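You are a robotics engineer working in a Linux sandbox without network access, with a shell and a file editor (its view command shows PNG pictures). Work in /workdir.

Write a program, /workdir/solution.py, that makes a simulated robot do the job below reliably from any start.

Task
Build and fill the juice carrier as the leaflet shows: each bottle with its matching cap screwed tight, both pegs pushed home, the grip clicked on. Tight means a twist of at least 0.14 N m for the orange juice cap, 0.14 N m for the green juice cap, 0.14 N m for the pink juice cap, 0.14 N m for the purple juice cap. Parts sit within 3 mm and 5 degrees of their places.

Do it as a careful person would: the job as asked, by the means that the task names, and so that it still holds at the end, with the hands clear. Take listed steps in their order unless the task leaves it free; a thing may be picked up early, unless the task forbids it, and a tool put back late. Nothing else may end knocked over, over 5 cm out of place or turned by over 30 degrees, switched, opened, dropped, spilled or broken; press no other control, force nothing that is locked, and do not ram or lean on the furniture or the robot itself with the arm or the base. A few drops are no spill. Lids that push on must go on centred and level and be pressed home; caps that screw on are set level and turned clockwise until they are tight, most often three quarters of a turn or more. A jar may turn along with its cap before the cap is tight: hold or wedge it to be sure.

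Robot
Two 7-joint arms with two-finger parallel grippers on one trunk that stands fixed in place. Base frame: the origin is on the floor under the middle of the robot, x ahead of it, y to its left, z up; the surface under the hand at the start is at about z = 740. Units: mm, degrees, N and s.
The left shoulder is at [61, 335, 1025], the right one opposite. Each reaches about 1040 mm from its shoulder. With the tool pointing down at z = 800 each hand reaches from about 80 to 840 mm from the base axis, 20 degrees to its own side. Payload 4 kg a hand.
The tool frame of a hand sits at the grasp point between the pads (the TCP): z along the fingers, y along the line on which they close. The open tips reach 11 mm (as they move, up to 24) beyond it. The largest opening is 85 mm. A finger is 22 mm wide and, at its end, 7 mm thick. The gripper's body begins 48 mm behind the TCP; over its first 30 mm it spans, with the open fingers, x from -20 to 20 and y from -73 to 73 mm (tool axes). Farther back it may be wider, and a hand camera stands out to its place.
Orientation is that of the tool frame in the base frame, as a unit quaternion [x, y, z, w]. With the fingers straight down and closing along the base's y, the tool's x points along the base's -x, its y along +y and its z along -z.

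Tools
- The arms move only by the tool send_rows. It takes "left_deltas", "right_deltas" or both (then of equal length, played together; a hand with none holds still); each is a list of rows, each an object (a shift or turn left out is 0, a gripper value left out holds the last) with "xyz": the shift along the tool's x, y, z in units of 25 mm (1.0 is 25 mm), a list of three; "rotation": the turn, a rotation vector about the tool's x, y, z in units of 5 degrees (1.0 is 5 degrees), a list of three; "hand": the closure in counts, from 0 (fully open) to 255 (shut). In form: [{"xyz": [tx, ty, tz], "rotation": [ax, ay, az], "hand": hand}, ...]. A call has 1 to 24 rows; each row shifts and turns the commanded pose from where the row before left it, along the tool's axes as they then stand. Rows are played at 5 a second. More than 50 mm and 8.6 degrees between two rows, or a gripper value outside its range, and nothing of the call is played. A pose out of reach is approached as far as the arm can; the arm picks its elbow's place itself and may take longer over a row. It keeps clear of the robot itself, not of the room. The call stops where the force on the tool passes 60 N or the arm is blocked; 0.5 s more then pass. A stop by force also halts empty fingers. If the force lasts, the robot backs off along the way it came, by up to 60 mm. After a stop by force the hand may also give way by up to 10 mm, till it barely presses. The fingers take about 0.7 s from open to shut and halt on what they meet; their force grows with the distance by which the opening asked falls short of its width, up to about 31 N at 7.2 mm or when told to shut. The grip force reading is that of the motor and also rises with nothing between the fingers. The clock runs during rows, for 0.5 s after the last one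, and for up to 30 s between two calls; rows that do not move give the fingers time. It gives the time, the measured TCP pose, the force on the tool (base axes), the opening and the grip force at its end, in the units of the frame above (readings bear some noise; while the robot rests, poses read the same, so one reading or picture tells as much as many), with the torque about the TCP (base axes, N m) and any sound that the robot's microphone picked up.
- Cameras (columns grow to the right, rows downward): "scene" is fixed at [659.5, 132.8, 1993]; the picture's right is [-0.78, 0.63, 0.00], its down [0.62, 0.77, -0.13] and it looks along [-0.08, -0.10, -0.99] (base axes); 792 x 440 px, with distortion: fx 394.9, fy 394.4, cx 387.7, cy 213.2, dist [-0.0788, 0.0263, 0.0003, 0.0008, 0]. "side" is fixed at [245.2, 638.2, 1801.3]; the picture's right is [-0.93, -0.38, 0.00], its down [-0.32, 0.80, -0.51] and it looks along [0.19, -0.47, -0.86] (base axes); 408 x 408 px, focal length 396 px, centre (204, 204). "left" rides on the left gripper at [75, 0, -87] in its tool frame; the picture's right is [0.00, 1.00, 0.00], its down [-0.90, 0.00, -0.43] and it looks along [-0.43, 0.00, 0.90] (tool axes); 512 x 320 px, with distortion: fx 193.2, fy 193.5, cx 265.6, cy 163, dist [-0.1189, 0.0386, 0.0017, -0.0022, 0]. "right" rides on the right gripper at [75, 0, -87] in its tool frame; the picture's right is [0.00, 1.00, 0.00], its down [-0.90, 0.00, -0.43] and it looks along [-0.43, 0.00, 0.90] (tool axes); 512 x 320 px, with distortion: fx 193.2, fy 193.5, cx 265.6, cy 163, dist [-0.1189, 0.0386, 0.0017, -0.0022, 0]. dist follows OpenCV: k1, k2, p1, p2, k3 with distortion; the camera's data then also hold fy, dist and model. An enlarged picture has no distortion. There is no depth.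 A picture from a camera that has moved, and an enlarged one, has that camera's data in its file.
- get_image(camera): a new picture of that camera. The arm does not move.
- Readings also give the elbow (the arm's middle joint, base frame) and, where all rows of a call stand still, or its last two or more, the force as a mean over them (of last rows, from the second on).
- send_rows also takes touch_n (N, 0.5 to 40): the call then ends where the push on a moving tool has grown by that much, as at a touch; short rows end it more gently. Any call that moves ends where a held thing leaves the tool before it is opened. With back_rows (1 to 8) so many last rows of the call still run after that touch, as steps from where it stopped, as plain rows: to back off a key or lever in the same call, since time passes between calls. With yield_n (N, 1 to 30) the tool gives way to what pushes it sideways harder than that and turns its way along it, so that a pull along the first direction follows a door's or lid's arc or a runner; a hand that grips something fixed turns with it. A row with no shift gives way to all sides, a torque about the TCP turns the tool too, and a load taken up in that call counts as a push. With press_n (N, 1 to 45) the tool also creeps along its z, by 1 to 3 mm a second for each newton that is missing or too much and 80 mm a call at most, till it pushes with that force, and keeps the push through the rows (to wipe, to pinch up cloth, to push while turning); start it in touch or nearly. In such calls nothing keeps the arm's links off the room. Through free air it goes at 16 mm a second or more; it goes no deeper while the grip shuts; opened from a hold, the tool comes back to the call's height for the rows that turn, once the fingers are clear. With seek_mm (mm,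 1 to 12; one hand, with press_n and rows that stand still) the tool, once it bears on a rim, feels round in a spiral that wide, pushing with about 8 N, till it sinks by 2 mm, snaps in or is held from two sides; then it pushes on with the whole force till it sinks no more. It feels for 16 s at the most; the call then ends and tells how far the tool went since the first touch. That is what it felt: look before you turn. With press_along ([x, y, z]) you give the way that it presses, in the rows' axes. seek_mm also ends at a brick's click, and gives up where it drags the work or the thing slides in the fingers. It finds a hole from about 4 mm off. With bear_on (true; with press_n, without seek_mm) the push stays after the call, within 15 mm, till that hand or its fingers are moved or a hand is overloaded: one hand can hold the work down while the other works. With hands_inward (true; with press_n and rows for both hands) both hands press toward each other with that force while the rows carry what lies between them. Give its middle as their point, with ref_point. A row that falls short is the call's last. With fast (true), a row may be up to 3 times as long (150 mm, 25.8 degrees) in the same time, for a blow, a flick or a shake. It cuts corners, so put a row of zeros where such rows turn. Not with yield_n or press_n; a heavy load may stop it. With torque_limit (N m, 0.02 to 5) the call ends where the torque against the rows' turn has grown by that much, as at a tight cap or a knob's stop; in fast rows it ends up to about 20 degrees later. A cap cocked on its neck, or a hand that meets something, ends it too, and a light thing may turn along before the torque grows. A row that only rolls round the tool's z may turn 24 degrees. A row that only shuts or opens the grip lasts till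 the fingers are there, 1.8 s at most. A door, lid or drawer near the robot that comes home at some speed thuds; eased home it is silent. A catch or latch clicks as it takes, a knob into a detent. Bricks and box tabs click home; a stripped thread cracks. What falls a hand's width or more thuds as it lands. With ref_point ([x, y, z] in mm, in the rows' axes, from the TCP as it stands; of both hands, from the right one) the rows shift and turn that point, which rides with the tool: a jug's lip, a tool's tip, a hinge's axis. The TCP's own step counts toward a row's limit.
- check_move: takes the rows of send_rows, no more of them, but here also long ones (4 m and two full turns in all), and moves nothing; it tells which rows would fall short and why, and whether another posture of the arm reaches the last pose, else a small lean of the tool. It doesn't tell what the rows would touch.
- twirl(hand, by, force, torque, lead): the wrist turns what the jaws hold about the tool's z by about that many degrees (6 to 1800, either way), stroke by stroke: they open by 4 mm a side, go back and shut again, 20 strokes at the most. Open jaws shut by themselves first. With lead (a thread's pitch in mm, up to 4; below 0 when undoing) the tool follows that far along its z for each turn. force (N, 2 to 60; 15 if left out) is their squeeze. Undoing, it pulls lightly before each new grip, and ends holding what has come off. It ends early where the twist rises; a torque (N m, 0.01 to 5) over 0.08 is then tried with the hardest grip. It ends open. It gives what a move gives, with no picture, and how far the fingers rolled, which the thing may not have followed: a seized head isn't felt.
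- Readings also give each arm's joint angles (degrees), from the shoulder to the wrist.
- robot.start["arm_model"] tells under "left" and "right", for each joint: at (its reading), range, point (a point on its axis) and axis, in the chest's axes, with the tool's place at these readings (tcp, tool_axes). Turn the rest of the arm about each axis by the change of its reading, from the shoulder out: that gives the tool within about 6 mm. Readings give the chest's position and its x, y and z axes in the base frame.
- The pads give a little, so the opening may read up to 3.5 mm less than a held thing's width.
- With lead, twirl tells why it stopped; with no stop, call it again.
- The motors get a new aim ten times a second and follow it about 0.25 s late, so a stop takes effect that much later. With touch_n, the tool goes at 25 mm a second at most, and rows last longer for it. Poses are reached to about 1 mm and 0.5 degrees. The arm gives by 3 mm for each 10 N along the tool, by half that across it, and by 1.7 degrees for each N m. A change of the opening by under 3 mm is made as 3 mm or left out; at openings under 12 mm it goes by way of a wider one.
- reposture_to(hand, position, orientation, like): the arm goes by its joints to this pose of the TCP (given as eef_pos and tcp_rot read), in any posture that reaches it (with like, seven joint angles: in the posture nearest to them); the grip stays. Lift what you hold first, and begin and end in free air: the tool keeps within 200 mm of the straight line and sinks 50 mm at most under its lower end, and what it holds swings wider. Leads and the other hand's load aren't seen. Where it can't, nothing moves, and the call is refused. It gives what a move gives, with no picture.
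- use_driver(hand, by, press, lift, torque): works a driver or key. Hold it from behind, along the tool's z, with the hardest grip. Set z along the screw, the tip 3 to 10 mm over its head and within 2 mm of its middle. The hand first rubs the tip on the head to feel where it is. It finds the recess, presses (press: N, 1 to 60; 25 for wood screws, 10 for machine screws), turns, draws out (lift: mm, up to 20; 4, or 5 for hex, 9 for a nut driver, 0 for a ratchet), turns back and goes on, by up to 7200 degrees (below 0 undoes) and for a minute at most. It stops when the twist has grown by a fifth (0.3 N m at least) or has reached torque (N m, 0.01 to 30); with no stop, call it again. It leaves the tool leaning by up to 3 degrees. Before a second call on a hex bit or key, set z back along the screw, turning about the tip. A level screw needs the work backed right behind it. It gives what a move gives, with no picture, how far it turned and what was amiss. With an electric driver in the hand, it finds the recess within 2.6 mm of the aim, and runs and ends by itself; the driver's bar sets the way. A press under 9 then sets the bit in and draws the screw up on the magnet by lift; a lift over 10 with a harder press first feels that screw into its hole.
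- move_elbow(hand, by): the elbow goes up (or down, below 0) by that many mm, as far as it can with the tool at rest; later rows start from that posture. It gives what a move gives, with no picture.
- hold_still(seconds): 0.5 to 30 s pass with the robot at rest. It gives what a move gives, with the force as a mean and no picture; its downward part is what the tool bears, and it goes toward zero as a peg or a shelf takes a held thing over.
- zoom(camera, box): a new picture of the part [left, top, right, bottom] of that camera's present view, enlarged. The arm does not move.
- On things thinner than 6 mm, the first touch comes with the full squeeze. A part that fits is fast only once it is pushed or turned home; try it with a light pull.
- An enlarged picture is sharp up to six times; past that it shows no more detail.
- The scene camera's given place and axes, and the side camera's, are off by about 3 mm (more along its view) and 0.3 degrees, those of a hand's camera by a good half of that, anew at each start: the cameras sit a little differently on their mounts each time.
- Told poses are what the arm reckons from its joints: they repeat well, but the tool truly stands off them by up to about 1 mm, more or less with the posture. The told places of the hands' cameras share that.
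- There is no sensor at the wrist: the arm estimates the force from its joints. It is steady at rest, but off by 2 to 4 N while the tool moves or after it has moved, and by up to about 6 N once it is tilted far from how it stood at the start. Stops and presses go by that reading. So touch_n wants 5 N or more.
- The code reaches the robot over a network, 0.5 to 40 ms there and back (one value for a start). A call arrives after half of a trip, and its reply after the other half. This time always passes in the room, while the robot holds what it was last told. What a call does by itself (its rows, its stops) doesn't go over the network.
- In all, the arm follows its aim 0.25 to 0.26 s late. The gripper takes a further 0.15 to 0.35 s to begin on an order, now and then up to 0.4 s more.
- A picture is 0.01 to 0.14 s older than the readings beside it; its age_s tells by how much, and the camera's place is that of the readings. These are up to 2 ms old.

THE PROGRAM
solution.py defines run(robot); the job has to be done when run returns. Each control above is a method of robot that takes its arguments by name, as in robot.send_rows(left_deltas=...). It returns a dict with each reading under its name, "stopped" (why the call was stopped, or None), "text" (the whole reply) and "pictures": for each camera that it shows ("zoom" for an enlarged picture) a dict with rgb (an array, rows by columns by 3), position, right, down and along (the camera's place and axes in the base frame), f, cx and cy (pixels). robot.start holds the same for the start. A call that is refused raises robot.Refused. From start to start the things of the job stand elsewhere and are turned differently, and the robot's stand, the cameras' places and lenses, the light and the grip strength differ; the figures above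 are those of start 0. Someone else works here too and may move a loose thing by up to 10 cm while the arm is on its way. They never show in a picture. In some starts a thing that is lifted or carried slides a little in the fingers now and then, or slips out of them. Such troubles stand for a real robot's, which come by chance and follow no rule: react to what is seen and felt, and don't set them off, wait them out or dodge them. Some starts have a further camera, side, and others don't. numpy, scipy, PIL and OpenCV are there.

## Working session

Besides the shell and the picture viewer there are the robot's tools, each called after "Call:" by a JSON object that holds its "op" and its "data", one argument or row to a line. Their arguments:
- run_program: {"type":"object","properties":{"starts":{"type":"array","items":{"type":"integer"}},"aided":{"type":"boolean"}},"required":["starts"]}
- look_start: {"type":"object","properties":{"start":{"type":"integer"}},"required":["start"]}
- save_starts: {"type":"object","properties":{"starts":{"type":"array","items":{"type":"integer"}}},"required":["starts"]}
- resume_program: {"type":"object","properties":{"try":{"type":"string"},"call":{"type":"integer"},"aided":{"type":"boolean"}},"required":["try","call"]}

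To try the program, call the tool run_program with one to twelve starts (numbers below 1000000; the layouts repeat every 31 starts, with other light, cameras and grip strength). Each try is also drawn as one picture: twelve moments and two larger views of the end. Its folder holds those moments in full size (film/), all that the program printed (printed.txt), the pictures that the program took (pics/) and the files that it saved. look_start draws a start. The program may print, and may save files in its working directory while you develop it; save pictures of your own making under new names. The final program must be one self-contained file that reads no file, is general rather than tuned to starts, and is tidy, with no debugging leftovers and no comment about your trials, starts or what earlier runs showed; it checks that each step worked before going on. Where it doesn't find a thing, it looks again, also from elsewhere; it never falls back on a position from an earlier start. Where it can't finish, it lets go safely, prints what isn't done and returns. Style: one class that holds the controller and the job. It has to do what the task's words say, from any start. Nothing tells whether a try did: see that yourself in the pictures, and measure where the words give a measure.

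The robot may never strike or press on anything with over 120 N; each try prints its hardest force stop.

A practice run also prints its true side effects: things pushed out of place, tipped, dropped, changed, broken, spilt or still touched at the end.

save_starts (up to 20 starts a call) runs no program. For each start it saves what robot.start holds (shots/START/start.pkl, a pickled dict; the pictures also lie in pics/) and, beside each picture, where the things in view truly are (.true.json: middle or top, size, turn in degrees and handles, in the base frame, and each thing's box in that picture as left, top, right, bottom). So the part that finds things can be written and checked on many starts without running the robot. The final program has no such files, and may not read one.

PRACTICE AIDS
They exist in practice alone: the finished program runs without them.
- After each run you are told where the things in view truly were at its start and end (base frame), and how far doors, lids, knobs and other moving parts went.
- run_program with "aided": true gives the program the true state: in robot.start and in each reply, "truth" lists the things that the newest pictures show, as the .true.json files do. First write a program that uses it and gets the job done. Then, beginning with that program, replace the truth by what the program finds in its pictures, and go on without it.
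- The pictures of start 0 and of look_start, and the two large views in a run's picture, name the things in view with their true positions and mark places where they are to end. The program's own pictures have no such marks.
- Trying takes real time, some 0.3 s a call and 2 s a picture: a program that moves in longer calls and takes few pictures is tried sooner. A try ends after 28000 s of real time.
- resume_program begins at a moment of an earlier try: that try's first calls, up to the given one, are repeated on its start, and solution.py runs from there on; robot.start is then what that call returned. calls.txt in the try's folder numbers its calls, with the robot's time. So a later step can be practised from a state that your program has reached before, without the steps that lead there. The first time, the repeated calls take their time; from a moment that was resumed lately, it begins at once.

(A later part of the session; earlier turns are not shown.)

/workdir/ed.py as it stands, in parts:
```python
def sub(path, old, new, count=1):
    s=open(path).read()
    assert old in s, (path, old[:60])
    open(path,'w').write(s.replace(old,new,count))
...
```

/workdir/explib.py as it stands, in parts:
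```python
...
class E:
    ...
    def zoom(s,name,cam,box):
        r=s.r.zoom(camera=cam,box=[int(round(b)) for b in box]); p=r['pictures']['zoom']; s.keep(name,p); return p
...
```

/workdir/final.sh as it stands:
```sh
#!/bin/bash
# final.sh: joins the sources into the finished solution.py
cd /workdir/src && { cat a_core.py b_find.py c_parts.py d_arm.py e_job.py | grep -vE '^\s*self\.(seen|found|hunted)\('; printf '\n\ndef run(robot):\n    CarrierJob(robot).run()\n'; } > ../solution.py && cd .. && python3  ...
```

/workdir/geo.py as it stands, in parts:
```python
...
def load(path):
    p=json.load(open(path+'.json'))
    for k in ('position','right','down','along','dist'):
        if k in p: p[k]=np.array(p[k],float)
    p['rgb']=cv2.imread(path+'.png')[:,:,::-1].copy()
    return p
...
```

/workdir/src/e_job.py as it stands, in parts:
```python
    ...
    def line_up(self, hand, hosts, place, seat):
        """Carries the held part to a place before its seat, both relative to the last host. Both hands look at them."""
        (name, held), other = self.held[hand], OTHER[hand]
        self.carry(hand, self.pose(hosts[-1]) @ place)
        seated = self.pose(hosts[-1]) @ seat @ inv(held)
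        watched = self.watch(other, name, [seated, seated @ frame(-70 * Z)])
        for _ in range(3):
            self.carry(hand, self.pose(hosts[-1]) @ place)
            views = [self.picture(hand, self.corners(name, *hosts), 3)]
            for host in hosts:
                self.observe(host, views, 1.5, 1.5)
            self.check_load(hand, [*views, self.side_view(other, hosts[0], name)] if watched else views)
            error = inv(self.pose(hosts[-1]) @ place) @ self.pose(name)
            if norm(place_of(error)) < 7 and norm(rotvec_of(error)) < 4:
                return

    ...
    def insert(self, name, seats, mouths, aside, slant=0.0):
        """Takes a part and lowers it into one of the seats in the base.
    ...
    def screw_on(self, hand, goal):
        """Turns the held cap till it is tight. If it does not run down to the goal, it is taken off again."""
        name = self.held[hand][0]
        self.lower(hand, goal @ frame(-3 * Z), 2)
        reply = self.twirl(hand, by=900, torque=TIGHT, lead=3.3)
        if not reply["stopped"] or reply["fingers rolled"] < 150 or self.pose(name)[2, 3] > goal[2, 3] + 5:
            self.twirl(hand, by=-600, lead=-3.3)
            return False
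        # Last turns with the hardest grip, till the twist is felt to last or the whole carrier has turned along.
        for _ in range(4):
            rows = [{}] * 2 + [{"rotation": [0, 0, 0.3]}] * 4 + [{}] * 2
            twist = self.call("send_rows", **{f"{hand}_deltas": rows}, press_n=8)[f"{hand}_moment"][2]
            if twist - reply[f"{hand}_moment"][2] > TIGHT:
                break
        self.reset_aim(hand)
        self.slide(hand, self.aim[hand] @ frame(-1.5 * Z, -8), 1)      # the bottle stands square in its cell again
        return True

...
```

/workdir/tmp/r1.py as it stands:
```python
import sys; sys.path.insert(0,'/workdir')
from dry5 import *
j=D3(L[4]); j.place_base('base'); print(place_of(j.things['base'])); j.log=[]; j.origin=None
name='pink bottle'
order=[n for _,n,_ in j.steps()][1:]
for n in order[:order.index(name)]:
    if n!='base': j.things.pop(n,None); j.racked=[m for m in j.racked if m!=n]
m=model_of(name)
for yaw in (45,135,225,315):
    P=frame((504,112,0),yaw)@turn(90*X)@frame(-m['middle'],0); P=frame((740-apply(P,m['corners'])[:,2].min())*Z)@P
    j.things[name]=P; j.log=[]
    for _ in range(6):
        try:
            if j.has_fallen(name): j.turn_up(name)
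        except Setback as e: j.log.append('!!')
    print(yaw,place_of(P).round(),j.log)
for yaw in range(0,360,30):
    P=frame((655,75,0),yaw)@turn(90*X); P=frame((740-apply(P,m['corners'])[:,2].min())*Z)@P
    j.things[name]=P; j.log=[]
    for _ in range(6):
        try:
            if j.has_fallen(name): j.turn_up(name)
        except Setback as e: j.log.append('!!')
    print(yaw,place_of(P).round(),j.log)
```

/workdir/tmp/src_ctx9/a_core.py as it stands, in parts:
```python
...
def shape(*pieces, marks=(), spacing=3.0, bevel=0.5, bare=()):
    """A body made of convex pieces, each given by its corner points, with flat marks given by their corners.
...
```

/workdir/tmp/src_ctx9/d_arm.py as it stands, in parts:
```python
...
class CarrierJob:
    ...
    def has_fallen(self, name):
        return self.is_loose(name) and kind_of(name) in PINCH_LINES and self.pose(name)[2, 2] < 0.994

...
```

```bash
cd /workdir && cp tmp/e_new.py src/e_job.py && ./final.sh && time python3 tmp/r1.py | tail -12 | cut -c1-200
```

```text
ok 2130
0 [655.  75. 764.] ['tle r0+0+0>[655, 75]z1']
30 [655.  75. 764.] ['tle l0+0+0>[655, 75]z0', 'tle r0+0+0>[655, 75]z1']
60 [655.  75. 764.] ['tle l0+0+0>[655, 75]z0', 'tle r0+0+0>[655, 75]z1']
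90 [655.  75. 764.] ['tle l0+0+0>[655, 75]z0', 'tle r0+0+0>[655, 75]z1']
120 [655.  75. 764.] ['tle l0+0+0>[655, 75]z0', 'tle r0+0+0>[655, 75]z1']
150 [655.  75. 764.] ['tle l0+0+0>[655, 75]z0', 'tle r0+0+0>[655, 75]z1']
180 [655.  75. 764.] ['tle r0+0+0>[655, 0]z0', 'tle l0+2+0>[730, 75]z1']
210 [655.  75. 764.] ['tle l0+0+0>[655, 75]z0', 'tle r0+0+0>[655, 75]z1']
240 [655.  75. 764.] ['tle r0+0+0>[655, 75]z1']
270 [655.  75. 764.] ['tle r0+0+0>[655, 75]z1']
300 [655.  75. 764.] ['tle l0+1+0>[630, 400]z1']
330 [655.  75. 764.] ['tle r0+0+0>[655, 75]z1']
real	2m6.683s
user	1m50.730s
sys	0m11.096s
```

```bash
cd /workdir && tail -c 300 src/d_arm.py | cat -A | tail -6; head -3 src/e_job.py | cat -A | cut -c1-80; python3 - <<'EOF'
import sys; sys.path.insert(0,'/workdir')
from ed import *
sub('src/e_job.py','''            for _ in range(3):
                if self.has_fallen(other):''','''            for _ in range(4):
                if self.has_fallen(other):''')
s=open('src/d_arm.py').read().rstrip('\n')+'\n'; open('src/d_arm.py','w').write(s)
EOF
./final.sh; grep -n -B4 -- '- planning' solution.py
```

```text
                parts.append(((shown - uv) * normal).sum(1) * np.sqrt(weight))$
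            return np.concatenate(parts)$
$
        solution = least_squares(residuals, np.zeros(10))$
        self.mount_error[hand], self.things["base"] = unpack(solution.x)$
$
$
    # -------------------------------------------------------------- planning$
$
ok 2129
1400-
1401-        solution = least_squares(residuals, np.zeros(10))
1402-        self.mount_error[hand], self.things["base"] = unpack(solution.x)
1403-
1404:    # -------------------------------------------------------------- planning
```

Call:
{"op": "run_program", "data": {
  "starts": [19,20,21,22]
}}

```text
start 19: the program ran to its end; ended at 1659 s after 778 calls; force stops 0; side effects: none; picture: runs/041_start19/film.png
truly, at the start (base frame, mm): carrier base middle [539.0, -53.0, 779.0], turned 177.0 degrees; plain slat middle [625.0, 274.0, 767.0], turned -99.0 degrees; green slat middle [590.0, 280.0, 767.0], turned -99.0 degrees; plain slat middle [694.0, 263.0, 767.0], turned -99.0 degrees; green slat middle [659.0, 269.0, 767.0], turned -99.0 degrees; cross divider middle [728.0, 258.0, 782.0], turned -99.0 degrees; handle board middle [768.0, 251.0, 844.0], turned -99.0 degrees; locking peg middle [670.0, 381.0, 748.0], turned -34.0 degrees; locking peg middle [634.0, 110.0, 748.0], turned -25.0 degrees; mango juice bottle middle [712.0, -306.0, 799.0], turned -67.0 degrees; lime juice bottle middle [651.0, -212.0, 799.0], turned 167.0 degrees; guava juice bottle middle [684.0, -105.0, 799.0], turned -151.0 degrees; grape juice bottle middle [540.0, -194.0, 799.0], turned 97.0 degrees; orange juice cap middle [832.0, -255.0, 747.0], turned -95.0 degrees; green juice cap middle [654.0, -504.0, 747.0], turned 100.0 degrees; pink juice cap middle [640.0, -285.0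, 747.0], turned 167.0 degrees
truly, at the end (base frame, mm): carrier base middle [443.0, 2.0, 779.0], turned -92.0 degrees; plain slat middle [380.0, 4.0, 767.0], turned -92.0 degrees; green slat middle [381.0, 4.0, 797.0], turned -92.0 degrees; plain slat middle [506.0, 0.0, 767.0], turned -92.0 degrees; green slat middle [506.0, 0.0, 797.0], turned -92.0 degrees; cross divider middle [443.0, 2.0, 782.0], turned -2.0 degrees; handle board middle [443.0, 3.0, 844.0], turned -92.0 degrees; locking peg middle [445.0, 72.0, 799.0], turned 88.0 degrees; locking peg middle [440.0, -68.0, 800.0], turned -93.0 degrees; mango juice bottle middle [476.0, -30.0, 811.0], turned -4.0 degrees; lime juice bottle middle [477.0, 33.0, 811.0], turned 176.0 degrees; guava juice bottle middle [410.0, 35.0, 811.0], turned -93.0 degrees; grape juice bottle middle [410.0, -28.0, 811.0], turned 176.0 degrees; orange juice cap middle [476.0, -30.0, 865.0], turned -159.0 degrees; green juice cap middle [477.0, 33.0, 865.0], turned -46.0 degrees; pink juice cap middle [410.0, 35.0, 865.0], turned 74.0 degrees
divider: the divider slipped out of the fingers
green cap: the fingers missed the green cap
The carrier is built and filled.

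start 20: the program ran to its end; ended at 1548 s after 762 calls; force stops 0; side effects: none; picture: runs/041_start20/film.png
truly, at the start (base frame, mm): carrier base middle [508.0, 50.0, 779.0], turned 173.0 degrees; plain slat middle [610.0, 329.0, 767.0], turned -124.0 degrees; green slat middle [581.0, 349.0, 767.0], turned -124.0 degrees; plain slat middle [668.0, 290.0, 767.0], turned -124.0 degrees; green slat middle [639.0, 310.0, 767.0], turned -124.0 degrees; cross divider middle [697.0, 270.0, 782.0], turned -124.0 degrees; handle board middle [730.0, 248.0, 844.0], turned -124.0 degrees; locking peg middle [492.0, 361.0, 748.0], turned -136.0 degrees; locking peg middle [425.0, 247.0, 748.0], turned 78.0 degrees; mango juice bottle middle [680.0, -369.0, 799.0], turned 180.0 degrees; lime juice bottle middle [753.0, -319.0, 799.0], turned -1.0 degrees; guava juice bottle middle [745.0, -69.0, 799.0], turned 156.0 degrees; grape juice bottle middle [715.0, 100.0, 799.0], turned 40.0 degrees; orange juice cap middle [606.0, -357.0, 747.0], turned 99.0 degrees; green juice cap middle [672.0, -299.0, 747.0], turned 104.0 degrees; pink juice cap middle [757.0, -191.0, 747.0], turned 103.0 degrees
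truly, at the end (base frame, mm): carrier base middle [445.0, 6.0, 779.0], turned -83.0 degrees; plain slat middle [507.0, 14.0, 767.0], turned 97.0 degrees; green slat middle [507.0, 14.0, 797.0], turned 97.0 degrees; plain slat middle [383.0, -2.0, 767.0], turned 97.0 degrees; green slat middle [383.0, -2.0, 797.0], turned 97.0 degrees; cross divider middle [445.0, 6.0, 782.0], turned -173.0 degrees; handle board middle [445.0, 6.0, 844.0], turned -83.0 degrees; locking peg middle [435.0, 76.0, 799.0], turned 98.0 degrees; locking peg middle [454.0, -63.0, 800.0], turned -83.0 degrees; mango juice bottle middle [408.0, 34.0, 811.0], turned -84.0 degrees; lime juice bottle middle [417.0, -29.0, 811.0], turned 96.0 degrees; guava juice bottle middle [483.0, -21.0, 811.0], turned -174.0 degrees; grape juice bottle middle [473.0, 43.0, 811.0], turned 7.0 degrees; orange juice cap middle [408.0, 34.0, 865.0], turned -44.0 degrees; green juice cap middle [417.0, -29.0, 865.0], turned 49.0 degrees; pink juice cap middle [483.0, -21.0, 865.0], turned 49.0 degrees
The carrier is built and filled.

start 21: the program ran to its end; ended at 1543 s after 735 calls; force stops 0; side effects: none; picture: runs/041_start21/film.png
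truly, at the start (base frame, mm): carrier base middle [516.0, -53.0, 779.0], turned -104.0 degrees; plain slat middle [471.0, 356.0, 767.0], turned -101.0 degrees; green slat middle [436.0, 363.0, 767.0], turned -101.0 degrees; plain slat middle [540.0, 343.0, 767.0], turned -101.0 degrees; green slat middle [505.0, 350.0, 767.0], turned -101.0 degrees; cross divider middle [574.0, 337.0, 782.0], turned -101.0 degrees; handle board middle [613.0, 330.0, 844.0], turned -101.0 degrees; locking peg middle [464.0, 481.0, 748.0], turned 20.0 degrees; locking peg middle [601.0, 519.0, 748.0], turned -28.0 degrees; mango juice bottle middle [584.0, 185.0, 799.0], turned -180.0 degrees; lime juice bottle middle [785.0, -125.0, 799.0], turned 29.0 degrees; guava juice bottle middle [395.0, -260.0, 799.0], turned -173.0 degrees; grape juice bottle middle [682.0, -121.0, 799.0], turned -153.0 degrees; orange juice cap middle [662.0, -240.0, 747.0], turned 23.0 degrees; green juice cap middle [798.0, -234.0, 747.0], turned -65.0 degrees; pink juice cap middle [577.0, -366.0, 747.0], turned 48.0 degrees
truly, at the end (base frame, mm): carrier base middle [443.0, 9.0, 779.0], turned -91.0 degrees; plain slat middle [381.0, 10.0, 767.0], turned -91.0 degrees; green slat middle [381.0, 10.0, 797.0], turned -91.0 degrees; plain slat middle [506.0, 7.0, 767.0], turned -91.0 degrees; green slat middle [506.0, 8.0, 797.0], turned -91.0 degrees; cross divider middle [444.0, 9.0, 782.0], turned 179.0 degrees; handle board middle [443.0, 9.0, 844.0], turned -91.0 degrees; locking peg middle [441.0, -61.0, 800.0], turned -92.0 degrees; locking peg middle [445.0, 79.0, 800.0], turned 89.0 degrees; mango juice bottle middle [478.0, -23.0, 811.0], turned -93.0 degrees; lime juice bottle middle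 [478.0, 40.0, 811.0], turned 87.0 degrees; guava juice bottle middle [410.0, 41.0, 811.0], turned -93.0 degrees; grape juice bottle middle [411.0, -23.0, 811.0], turned -93.0 degrees; orange juice cap middle [478.0, -23.0, 865.0], turned -41.0 degrees; green juice cap middle [478.0, 40.0, 865.0], turned -40.0 degrees; pink juice cap middle [410.0, 41.0, 865.0], turned -69.0 degrees
pink cap: the fingers missed the pink cap
The carrier is built and filled.

start 22: the program ran to its end; ended at 1527 s after 713 calls; force stops 0; side effects: none; picture: runs/041_start22/film.png
truly, at the start (base frame, mm): carrier base middle [619.0, 87.0, 779.0], turned -100.0 degrees; plain slat middle [513.0, 332.0, 767.0], turned -103.0 degrees; green slat middle [479.0, 340.0, 767.0], turned -103.0 degrees; plain slat middle [582.0, 317.0, 767.0], turned -103.0 degrees; green slat middle [548.0, 324.0, 767.0], turned -103.0 degrees; cross divider middle [616.0, 309.0, 782.0], turned -103.0 degrees; handle board middle [655.0, 300.0, 844.0], turned -103.0 degrees; locking peg middle [491.0, 551.0, 748.0], turned 61.0 degrees; locking peg middle [661.0, 476.0, 748.0], turned -71.0 degrees; mango juice bottle middle [748.0, -197.0, 799.0], turned 174.0 degrees; lime juice bottle middle [447.0, -4.0, 799.0], turned -58.0 degrees; guava juice bottle middle [644.0, -264.0, 799.0], turned -17.0 degrees; grape juice bottle middle [759.0, -39.0, 799.0], turned -107.0 degrees; orange juice cap middle [495.0, -220.0, 747.0], turned 68.0 degrees; green juice cap middle [594.0, -50.0, 747.0], turned 12.0 degrees; pink juice cap middle [534.0, -395.0, 747.0], turned -24.0 degrees
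truly, at the end (base frame, mm): carrier base middle [438.0, 2.0, 779.0], turned -80.0 degrees; plain slat middle [376.0, -8.0, 767.0], turned -80.0 degrees; green slat middle [376.0, -8.0, 797.0], turned -80.0 degrees; plain slat middle [499.0, 13.0, 767.0], turned -80.0 degrees; green slat middle [499.0, 13.0, 797.0], turned -80.0 degrees; cross divider middle [438.0, 2.0, 782.0], turned -170.0 degrees; handle board middle [438.0, 3.0, 844.0], turned -80.0 degrees; locking peg middle [426.0, 72.0, 799.0], turned 100.0 degrees; locking peg middle [449.0, -67.0, 800.0], turned -80.0 degrees; mango juice bottle middle [476.0, -23.0, 811.0], turned -171.0 degrees; lime juice bottle middle [466.0, 40.0, 811.0], turned 8.0 degrees; guava juice bottle middle [399.0, 27.0, 811.0], turned 8.0 degrees; grape juice bottle middle [411.0, -34.0, 811.0], turned -81.0 degrees; orange juice cap middle [476.0, -23.0, 865.0], turned -45.0 degrees; green juice cap middle [466.0, 40.0, 865.0], turned -2.0 degrees; pink juice cap middle [399.0, 27.0, 865.0], turned -16.0 degrees
green cap: the fingers missed the green cap
The carrier is built and filled.
```

View /workdir/runs/041_start19/film.png

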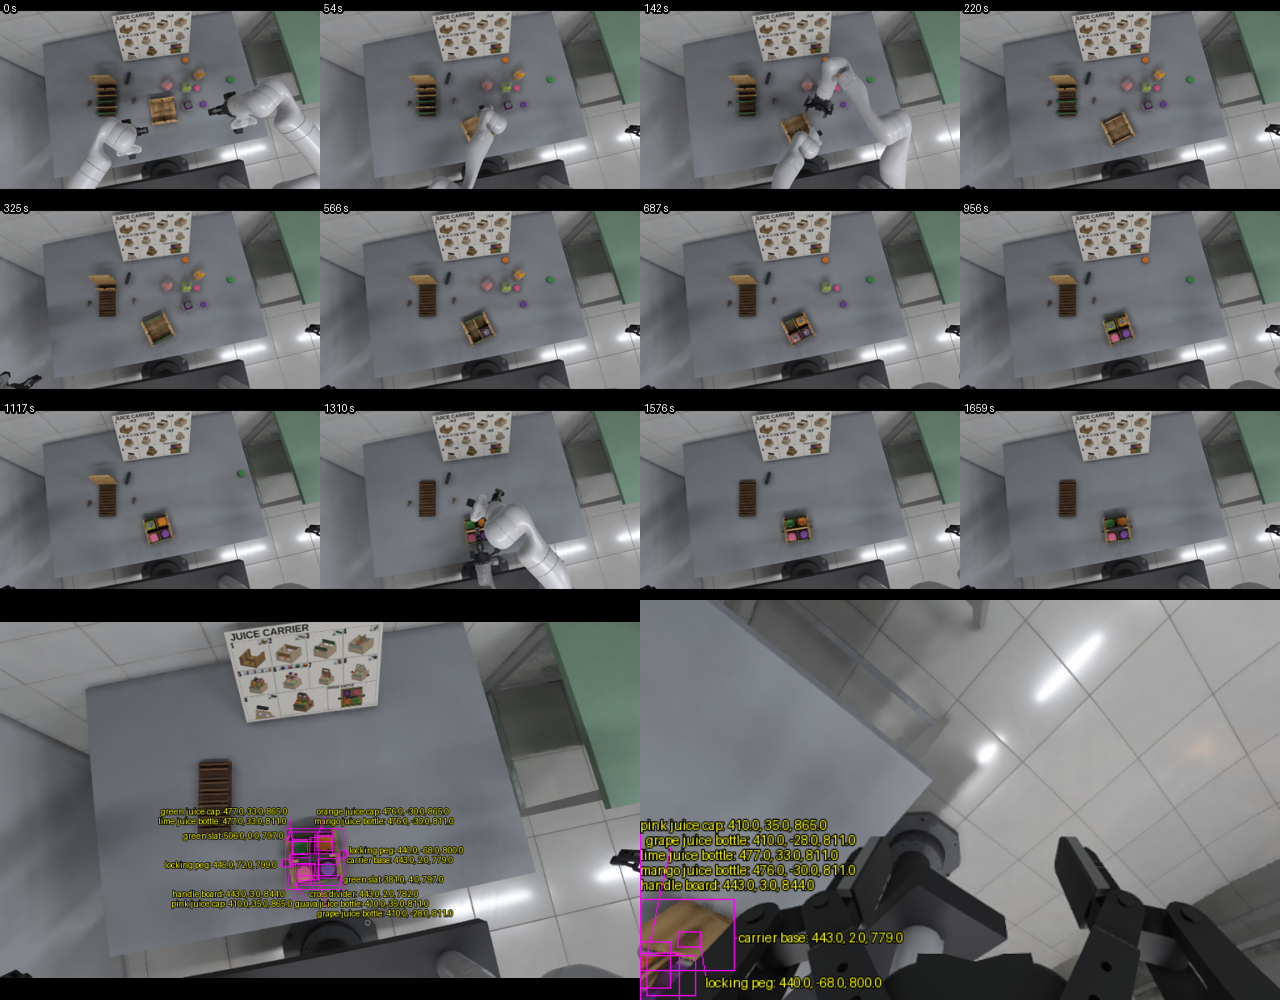

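```bash
cd /workdir && ls runs/041_start19 runs/041_start19/film; ls runs/041_start19/pics | wc -l; head -c 600 runs/041_start19/calls.txt; df -h . | tail -1
```

```text
runs/041_start19:
calls.txt
film
film.png
pics
printed.txt
solution.py

runs/041_start19/film:
00_0s.png
01_54s.png
02_142s.png
03_220s.png
04_325s.png
05_566s.png
06_687s.png
07_956s.png
08_1117s.png
09_1310s.png
10_1576s.png
11_1659s.png
446
1 5.6 s send_rows
2 8.1 s send_rows
3 13.5 s send_rows
4 16.0 s send_rows
5 16.0 s get_image
6 16.1 s zoom
7 16.2 s zoom
8 16.2 s zoom
9 16.3 s zoom
10 25.4 s send_rows
11 27.2 s send_rows
12 27.2 s zoom
13 33.1 s send_rows
14 34.9 s send_rows
15 40.2 s send_rows
16 42.5 s send_rows
17 42.6 s zoom
18 44.5 s send_rows
19 46.9 s send_rows
20 48.2 s send_rows
21 49.5 s send_rows
22 53.9 s send_rows
23 53.9 s get_image
24 55.1 s send_rows
25 56.8 s send_rows
26 58.2 s send_rows
27 59.5 s send_rows
28 64.9 s send_rows
29 66.0 s send_rows
30 66.0 s zoom
31 70.6 s send_rows
32 70.6 s zoom
33 75.2 s s/dev/vda        252G  6.5G   75G   8% /
```

```bash
cd /workdir && ls runs/041_start19/pics | sed -n '1,12p;430,446p' | xargs; cat runs/041_start19/pics/$(ls runs/041_start19/pics | grep json | tail -1) | tr -d ' \n' | cut -c1-500; echo; tail -32 runs/041_start19/calls.txt | xargs -d'\n' | cut -c1-900
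```

```text
000_left.json 000_left.png 000_right.json 000_right.png 000_scene.json 000_scene.png 000_side.json 000_side.png 007_scene.json 007_scene.png 008_zoom.json 008_zoom.png 787_zoom.png 796_zoom.json 796_zoom.png 797_zoom.json 797_zoom.png 808_scene.json 808_scene.png 809_zoom.json 809_zoom.png 810_zoom.json 810_zoom.png 811_zoom.json 811_zoom.png 812_zoom.json 812_zoom.png 815_zoom.json 815_zoom.png
{"position":[441.4,-72.9,1122.3],"right":[-0.9992,0.0413,0.0019],"down":[0.0381,0.9008,0.4325],"along":[0.0162,0.4322,-0.9016],"f":545.7,"cx":253.6,"cy":212.5,"age_s":0.055}

747 1608.5 s send_rows 748 1608.6 s zoom 749 1608.8 s zoom 750 1609.9 s send_rows 751 1610.9 s send_rows 752 1613.8 s send_rows 753 1616.0 s send_rows 754 1617.1 s send_rows 755 1618.3 s send_rows 756 1623.6 s send_rows 757 1625.4 s send_rows 758 1630.9 s send_rows 759 1632.6 s send_rows 760 1632.6 s get_image 761 1632.7 s zoom 762 1632.8 s zoom 763 1632.8 s zoom 764 1632.9 s zoom 765 1639.8 s send_rows 766 1641.7 s send_rows 767 1641.7 s zoom 768 1643.3 s send_rows 769 1644.7 s send_rows 770 1645.4 s send_rows 771 1646.1 s send_rows 772 1646.9 s send_rows 773 1647.6 s send_rows 774 1648.3 s send_rows 775 1649.1 s send_rows 776 1651.0 s send_rows 777 1657.3 s send_rows 778 1659.3 s send_rows
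```

```bash
cd /workdir && cat > near.py <<'EOF'
"""near.py run x y: hand pictures that look at that place on the table"""
import sys,glob,json,numpy as np,cv2
run,x,y=sys.argv[1],float(sys.argv[2]),float(sys.argv[3]); r=float(sys.argv[4]) if len(sys.argv)>4 else 110
ims=[]
for f in sorted(glob.glob(f'runs/{run}/pics/*.json')):
    d=json.load(open(f)); p=np.array(d['position'])
    if p[2]>1300 or 'zoom' not in f: continue
    im=cv2.imread(f[:-4]+'png'); h,w=im.shape[:2]
    ray=np.array(d['along'])+np.array(d['right'])*(w/2-d['cx'])/d['f']+np.array(d['down'])*(h/2-d['cy'])/d['f']
    q=p+ray*(747-p[2])/ray[2]
    if np.hypot(q[0]-x,q[1]-y)<r:
        n=f.split('/')[-1][:3]; print(n,p.round(),q.round())
        im=cv2.resize(im,(320,200)); cv2.putText(im,n,(4,16),0,0.6,(0,255,255),2); ims.append(im)
ims=ims[:16]
while len(ims)%4: ims.append(np.zeros_like(ims[0]))
cv2.imwrite('tmp/near.png',np.vstack([np.hstack(ims[k:k+4]) for k in range(0,len(ims),4)]))
EOF
python3 near.py 041_start19 654 -504
```

```text
556 [ 656. -579.  938.] [ 657. -508.  747.]
566 [ 536. -714.  977.] [ 701. -574.  747.]
568 [ 744. -382.  955.] [ 675. -608.  747.]
574 [ 730. -530.  939.] [ 683. -582.  747.]
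```

View /workdir/tmp/near.png

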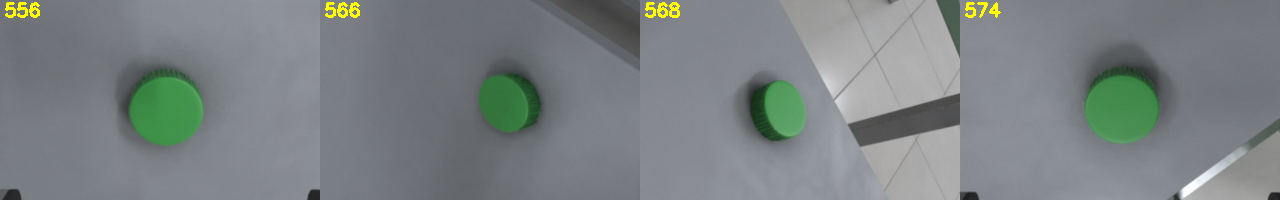

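```bash
cd /workdir && cat > verify.py <<'EOF'
"""verify.py runs...: the leaflet, last close-ups and the last frame of each try"""
import sys,glob,json,numpy as np,cv2
rows=[]
def fitto(im,w,h):
    s=min(w/im.shape[1],h/im.shape[0]); im=cv2.resize(im,None,fx=s,fy=s,interpolation=cv2.INTER_CUBIC if s>1 else cv2.INTER_AREA)
    o=np.zeros((h,w,3),np.uint8); o[:im.shape[0],:im.shape[1]]=im[:h,:w]; return o
def proj(d,P):
    v=P-np.array(d['position']); z=v@np.array(d['along'])
    return np.stack([d['cx']+d['f']*(v@np.array(d['right']))/z,d['cy']+d['f']*(v@np.array(d['down']))/z],-1).astype(np.float32)
for run in sys.argv[1:]:
    fs=sorted(glob.glob(f'runs/{run}/pics/*zoom.json'),key=lambda f:int(f.split('/')[-1].split('_')[0])); ds=[json.load(open(f)) for f in fs]
    hand=[f for f,d in zip(fs,ds) if d['position'][2]<1400]
    scene=[(f,d) for f,d in zip(fs,ds) if d['position'][2]>1400]
    x,y=np.meshgrid(np.arange(1120,820,-1.),np.arange(330,-330,-1.),indexing='ij'); P=np.dstack([x,y,np.full_like(x,790)])
    top=np.zeros(x.shape+(3,),np.uint8)
    first=[(f,d) for f,d in scene if f<hand[0]][:14]
    for f,d in first:
        im=cv2.imread(f[:-4]+'png'); uv=proj(d,P); ok=(uv>0).all(2)&(uv<np.array(im.shape[1::-1])-1).all(2)
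        top[ok]=cv2.remap(im,uv[...,0],uv[...,1],cv2.INTER_CUBIC)[ok]
    ims=[fitto(top,530,240)]+[fitto(cv2.imread(f[:-4]+'png'),380,240) for f in (hand[-2],hand[-1])]
    row=np.hstack(ims); cv2.putText(row,run,(4,16),0,0.6,(0,255,255),2); rows.append(row)
cv2.imwrite('tmp/verify.png',np.vstack(rows))
EOF
python3 verify.py 041_start19 041_start20 041_start21 041_start22
```

```text
(no output)
```

View /workdir/tmp/verify.png

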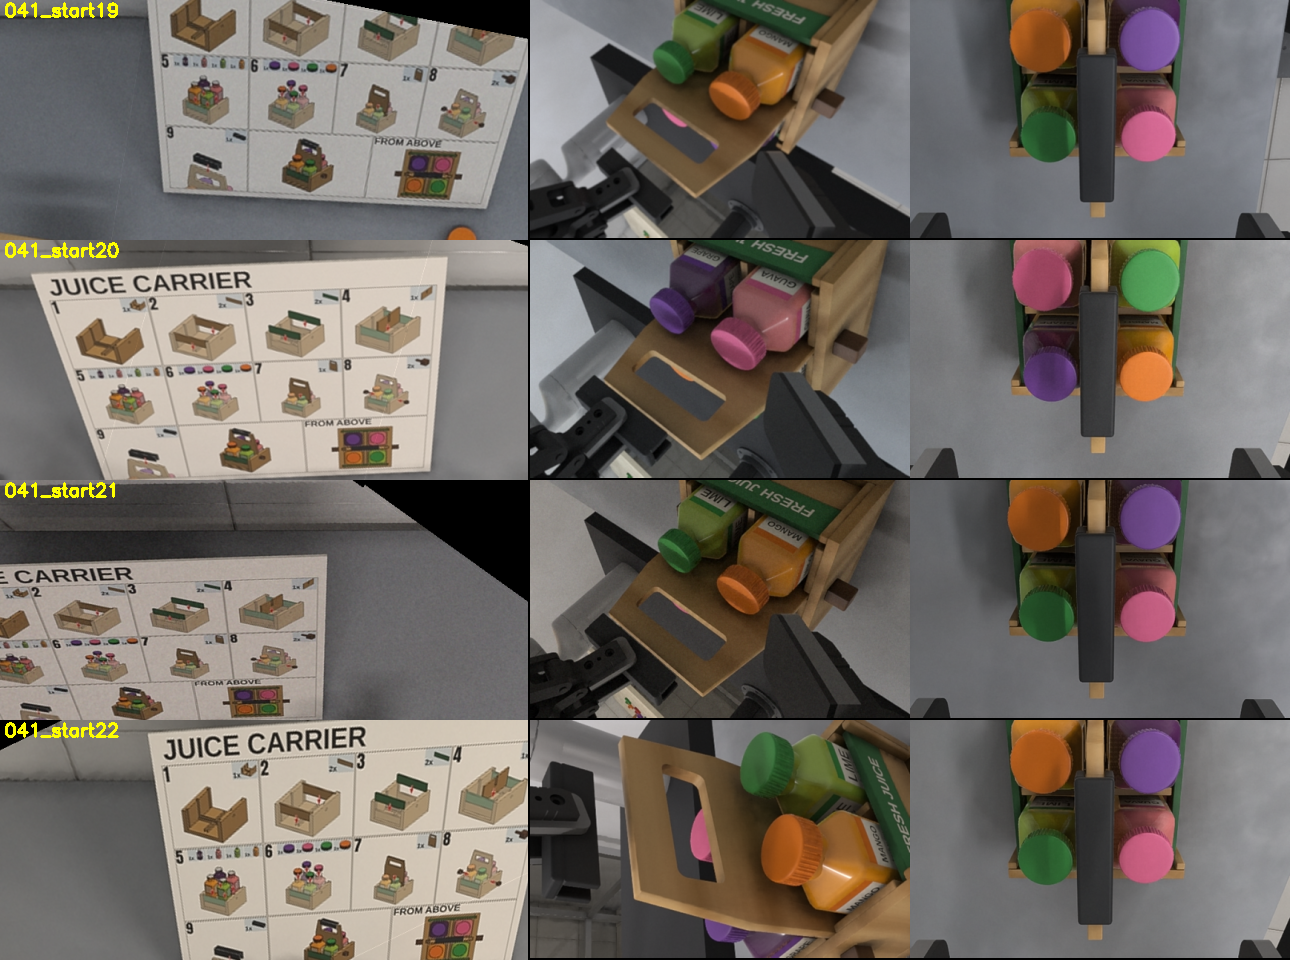

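Call:
{"op": "run_program", "data": {
  "starts": [23,24,25,26]
}}

```text
start 23: the program ran to its end; ended at 1449 s after 685 calls; force stops 0; side effects: none; picture: runs/042_start23/film.png
truly, at the start (base frame, mm): carrier base middle [630.0, -70.0, 779.0], turned 3.0 degrees; plain slat middle [613.0, 182.0, 767.0], turned -87.0 degrees; green slat middle [578.0, 181.0, 767.0], turned -87.0 degrees; plain slat middle [683.0, 185.0, 767.0], turned -87.0 degrees; green slat middle [648.0, 184.0, 767.0], turned -87.0 degrees; cross divider middle [718.0, 187.0, 782.0], turned -87.0 degrees; handle board middle [758.0, 189.0, 844.0], turned -87.0 degrees; locking peg middle [455.0, 244.0, 748.0], turned 108.0 degrees; locking peg middle [926.0, 220.0, 748.0], turned -42.0 degrees; mango juice bottle middle [666.0, 60.0, 799.0], turned -33.0 degrees; lime juice bottle middle [782.0, 54.0, 799.0], turned -167.0 degrees; guava juice bottle middle [555.0, -286.0, 799.0], turned -19.0 degrees; grape juice bottle middle [457.0, -141.0, 799.0], turned -131.0 degrees; orange juice cap middle [608.0, -440.0, 747.0], turned -172.0 degrees; green juice cap middle [455.0, -437.0, 747.0], turned 88.0 degrees; pink juice cap middle [453.0, -249.0, 747.0], turned -156.0 degrees
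truly, at the end (base frame, mm): carrier base middle [421.0, 0.0, 779.0], turned 94.0 degrees; plain slat middle [359.0, -4.0, 767.0], turned -86.0 degrees; green slat middle [359.0, -4.0, 797.0], turned -86.0 degrees; plain slat middle [484.0, 4.0, 767.0], turned -86.0 degrees; green slat middle [484.0, 5.0, 797.0], turned -86.0 degrees; cross divider middle [421.0, 1.0, 782.0], turned 4.0 degrees; handle board middle [421.0, 1.0, 844.0], turned -86.0 degrees; locking peg middle [417.0, 70.0, 800.0], turned 94.0 degrees; locking peg middle [426.0, -70.0, 800.0], turned -87.0 degrees; mango juice bottle middle [458.0, -29.0, 811.0], turned 2.0 degrees; lime juice bottle middle [452.0, 35.0, 811.0], turned 92.0 degrees; guava juice bottle middle [386.0, 30.0, 811.0], turned 2.0 degrees; grape juice bottle middle [390.0, -34.0, 811.0], turned -88.0 degrees; orange juice cap middle [458.0, -29.0, 865.0], turned 41.0 degrees; green juice cap middle [452.0, 35.0, 865.0], turned 27.0 degrees; pink juice cap middle [386.0, 30.0, 865.0], turned 175.0 degrees
The carrier is built and filled.

start 24: the program ran to its end; ended at 1485 s after 723 calls; force stops 0; side effects: none; picture: runs/042_start24/film.png
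truly, at the start (base frame, mm): carrier base middle [577.0, 119.0, 779.0], turned -101.0 degrees; plain slat middle [590.0, 356.0, 767.0], turned -80.0 degrees; green slat middle [556.0, 350.0, 767.0], turned -80.0 degrees; plain slat middle [659.0, 367.0, 767.0], turned -80.0 degrees; green slat middle [625.0, 362.0, 767.0], turned -80.0 degrees; cross divider middle [694.0, 373.0, 782.0], turned -80.0 degrees; handle board middle [733.0, 380.0, 844.0], turned -80.0 degrees; locking peg middle [487.0, 279.0, 748.0], turned -74.0 degrees; locking peg middle [430.0, 267.0, 748.0], turned -31.0 degrees; mango juice bottle middle [562.0, -141.0, 799.0], turned 12.0 degrees; lime juice bottle middle [676.0, -299.0, 799.0], turned -21.0 degrees; guava juice bottle middle [714.0, 126.0, 799.0], turned -69.0 degrees; grape juice bottle middle [420.0, 65.0, 799.0], turned -104.0 degrees; orange juice cap middle [702.0, -113.0, 747.0], turned 118.0 degrees; green juice cap middle [502.0, -256.0, 747.0], turned -164.0 degrees; pink juice cap middle [477.0, -47.0, 747.0], turned 135.0 degrees
truly, at the end (base frame, mm): carrier base middle [443.0, 0.0, 779.0], turned -91.0 degrees; plain slat middle [380.0, 1.0, 767.0], turned -91.0 degrees; green slat middle [381.0, 1.0, 797.0], turned -91.0 degrees; plain slat middle [506.0, -1.0, 767.0], turned -91.0 degrees; green slat middle [506.0, 0.0, 797.0], turned -91.0 degrees; cross divider middle [443.0, 0.0, 782.0], turned -1.0 degrees; handle board middle [443.0, 1.0, 844.0], turned -91.0 degrees; locking peg middle [444.0, 71.0, 800.0], turned 90.0 degrees; locking peg middle [443.0, -70.0, 800.0], turned -91.0 degrees; mango juice bottle middle [478.0, -31.0, 811.0], turned 88.0 degrees; lime juice bottle middle [477.0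, 32.0, 811.0], turned -2.0 degrees; guava juice bottle middle [410.0, 32.0, 811.0], turned -92.0 degrees; grape juice bottle middle [410.0, -31.0, 811.0], turned -92.0 degrees; orange juice cap middle [478.0, -31.0, 865.0], turned -33.0 degrees; green juice cap middle [477.0, 32.0, 865.0], turned 133.0 degrees; pink juice cap middle [410.0, 32.0, 865.0], turned -137.0 degrees
The carrier is built and filled.

start 25: the program ran to its end; ended at 1862 s after 866 calls; force stops 0; side effects: none; picture: runs/042_start25/film.png
truly, at the start (base frame, mm): carrier base middle [558.0, -23.0, 779.0], turned 4.0 degrees; plain slat middle [701.0, 202.0, 767.0], turned -91.0 degrees; green slat middle [666.0, 202.0, 767.0], turned -91.0 degrees; plain slat middle [771.0, 200.0, 767.0], turned -91.0 degrees; green slat middle [736.0, 201.0, 767.0], turned -91.0 degrees; cross divider middle [806.0, 199.0, 782.0], turned -91.0 degrees; handle board middle [846.0, 198.0, 844.0], turned -91.0 degrees; locking peg middle [583.0, 109.0, 748.0], turned -84.0 degrees; locking peg middle [520.0, 92.0, 748.0], turned -175.0 degrees; mango juice bottle middle [454.0, -199.0, 799.0], turned 69.0 degrees; lime juice bottle middle [658.0, -316.0, 799.0], turned 175.0 degrees; guava juice bottle middle [775.0, 19.0, 799.0], turned -178.0 degrees; grape juice bottle middle [690.0, -425.0, 799.0], turned 98.0 degrees; orange juice cap middle [475.0, -269.0, 747.0], turned 179.0 degrees; green juice cap middle [804.0, -477.0, 747.0], turned -50.0 degrees; pink juice cap middle [718.0, -230.0, 747.0], turned -14.0 degrees
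truly, at the end (base frame, mm): carrier base middle [405.0, -9.0, 779.0], turned 92.0 degrees; plain slat middle [343.0, -11.0, 767.0], turned -88.0 degrees; green slat middle [343.0, -11.0, 797.0], turned -88.0 degrees; plain slat middle [468.0, -6.0, 767.0], turned -88.0 degrees; green slat middle [468.0, -6.0, 797.0], turned -88.0 degrees; cross divider middle [405.0, -9.0, 782.0], turned 2.0 degrees; handle board middle [405.0, -9.0, 844.0], turned -88.0 degrees; locking peg middle [402.0, 61.0, 799.0], turned 92.0 degrees; locking peg middle [408.0, -79.0, 799.0], turned -89.0 degrees; mango juice bottle middle [441.0, -39.0, 811.0], turned 91.0 degrees; lime juice bottle middle [439.0, 25.0, 811.0], turned -88.0 degrees; guava juice bottle middle [371.0, 21.0, 811.0], turned -88.0 degrees; grape juice bottle middle [374.0, -41.0, 811.0], turned -179.0 degrees; orange juice cap middle [441.0, -39.0, 865.0], turned 88.0 degrees; green juice cap middle [439.0, 25.0, 865.0], turned -83.0 degrees; pink juice cap middle [371.0, 21.0, 865.0], turned 47.0 degrees
purple bottle: the purple bottle slipped out of the fingers
pink bottle: the pink bottle slipped out of the fingers
green cap: the green cap slipped out of the fingers
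green cap: the fingers missed the green cap
peg 1: the peg 1 slipped out of the fingers
peg 2: the peg 2 slipped out of the fingers
The carrier is built and filled.

start 26: the program ran to its end; ended at 1529 s after 757 calls; force stops 0; side effects: none; picture: runs/042_start26/film.png
truly, at the start (base frame, mm): carrier base middle [502.0, 111.0, 779.0], turned -179.0 degrees; plain slat middle [595.0, 390.0, 767.0], turned -92.0 degrees; green slat middle [560.0, 391.0, 767.0], turned -92.0 degrees; plain slat middle [665.0, 388.0, 767.0], turned -92.0 degrees; green slat middle [630.0, 389.0, 767.0], turned -92.0 degrees; cross divider middle [700.0, 387.0, 782.0], turned -92.0 degrees; handle board middle [740.0, 386.0, 844.0], turned -92.0 degrees; locking peg middle [510.0, 302.0, 748.0], turned -86.0 degrees; locking peg middle [853.0, 508.0, 748.0], turned -44.0 degrees; mango juice bottle middle [690.0, 143.0, 799.0], turned 95.0 degrees; lime juice bottle middle [381.0, -34.0, 799.0], turned 54.0 degrees; guava juice bottle middle [608.0, -116.0, 799.0], turned 81.0 degrees; grape juice bottle middle [404.0, -259.0, 799.0], turned 79.0 degrees; orange juice cap middle [714.0, -222.0, 747.0], turned 141.0 degrees; green juice cap middle [706.0, -11.0, 747.0], turned 42.0 degrees; pink juice cap middle [549.0, -204.0, 747.0], turned 20.0 degrees
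truly, at the end (base frame, mm): carrier base middle [446.0, 0.0, 779.0], turned -88.0 degrees; plain slat middle [383.0, -2.0, 767.0], turned -88.0 degrees; green slat middle [383.0, -2.0, 797.0], turned -88.0 degrees; plain slat middle [509.0, 2.0, 767.0], turned -88.0 degrees; green slat middle [509.0, 2.0, 797.0], turned -88.0 degrees; cross divider middle [446.0, 0.0, 782.0], turned -178.0 degrees; handle board middle [446.0, 0.0, 844.0], turned -88.0 degrees; locking peg middle [448.0, -70.0, 800.0], turned -88.0 degrees; locking peg middle [443.0, 70.0, 800.0], turned 92.0 degrees; mango juice bottle middle [481.0, -30.0, 811.0], turned -179.0 degrees; lime juice bottle middle [478.0, 33.0, 811.0], turned 91.0 degrees; guava juice bottle middle [411.0, 31.0, 811.0], turned 91.0 degrees; grape juice bottle middle [414.0, -34.0, 811.0], turned -179.0 degrees; orange juice cap middle [481.0, -30.0, 865.0], turned 111.0 degrees; green juice cap middle [478.0, 33.0, 865.0], turned 75.0 degrees; pink juice cap middle [411.0, 31.0, 865.0], turned -40.0 degrees
The carrier is built and filled.
```

```bash
cd /workdir && sed -i 's/np.arange(1120,820,-1.),np.arange(330,-330,-1.)/np.arange(1100,740,-1.),np.arange(400,-400,-1.)/' verify.py && python3 verify.py 042_start23 042_start24 042_start25 042_start26
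```

```text
(no output)
```

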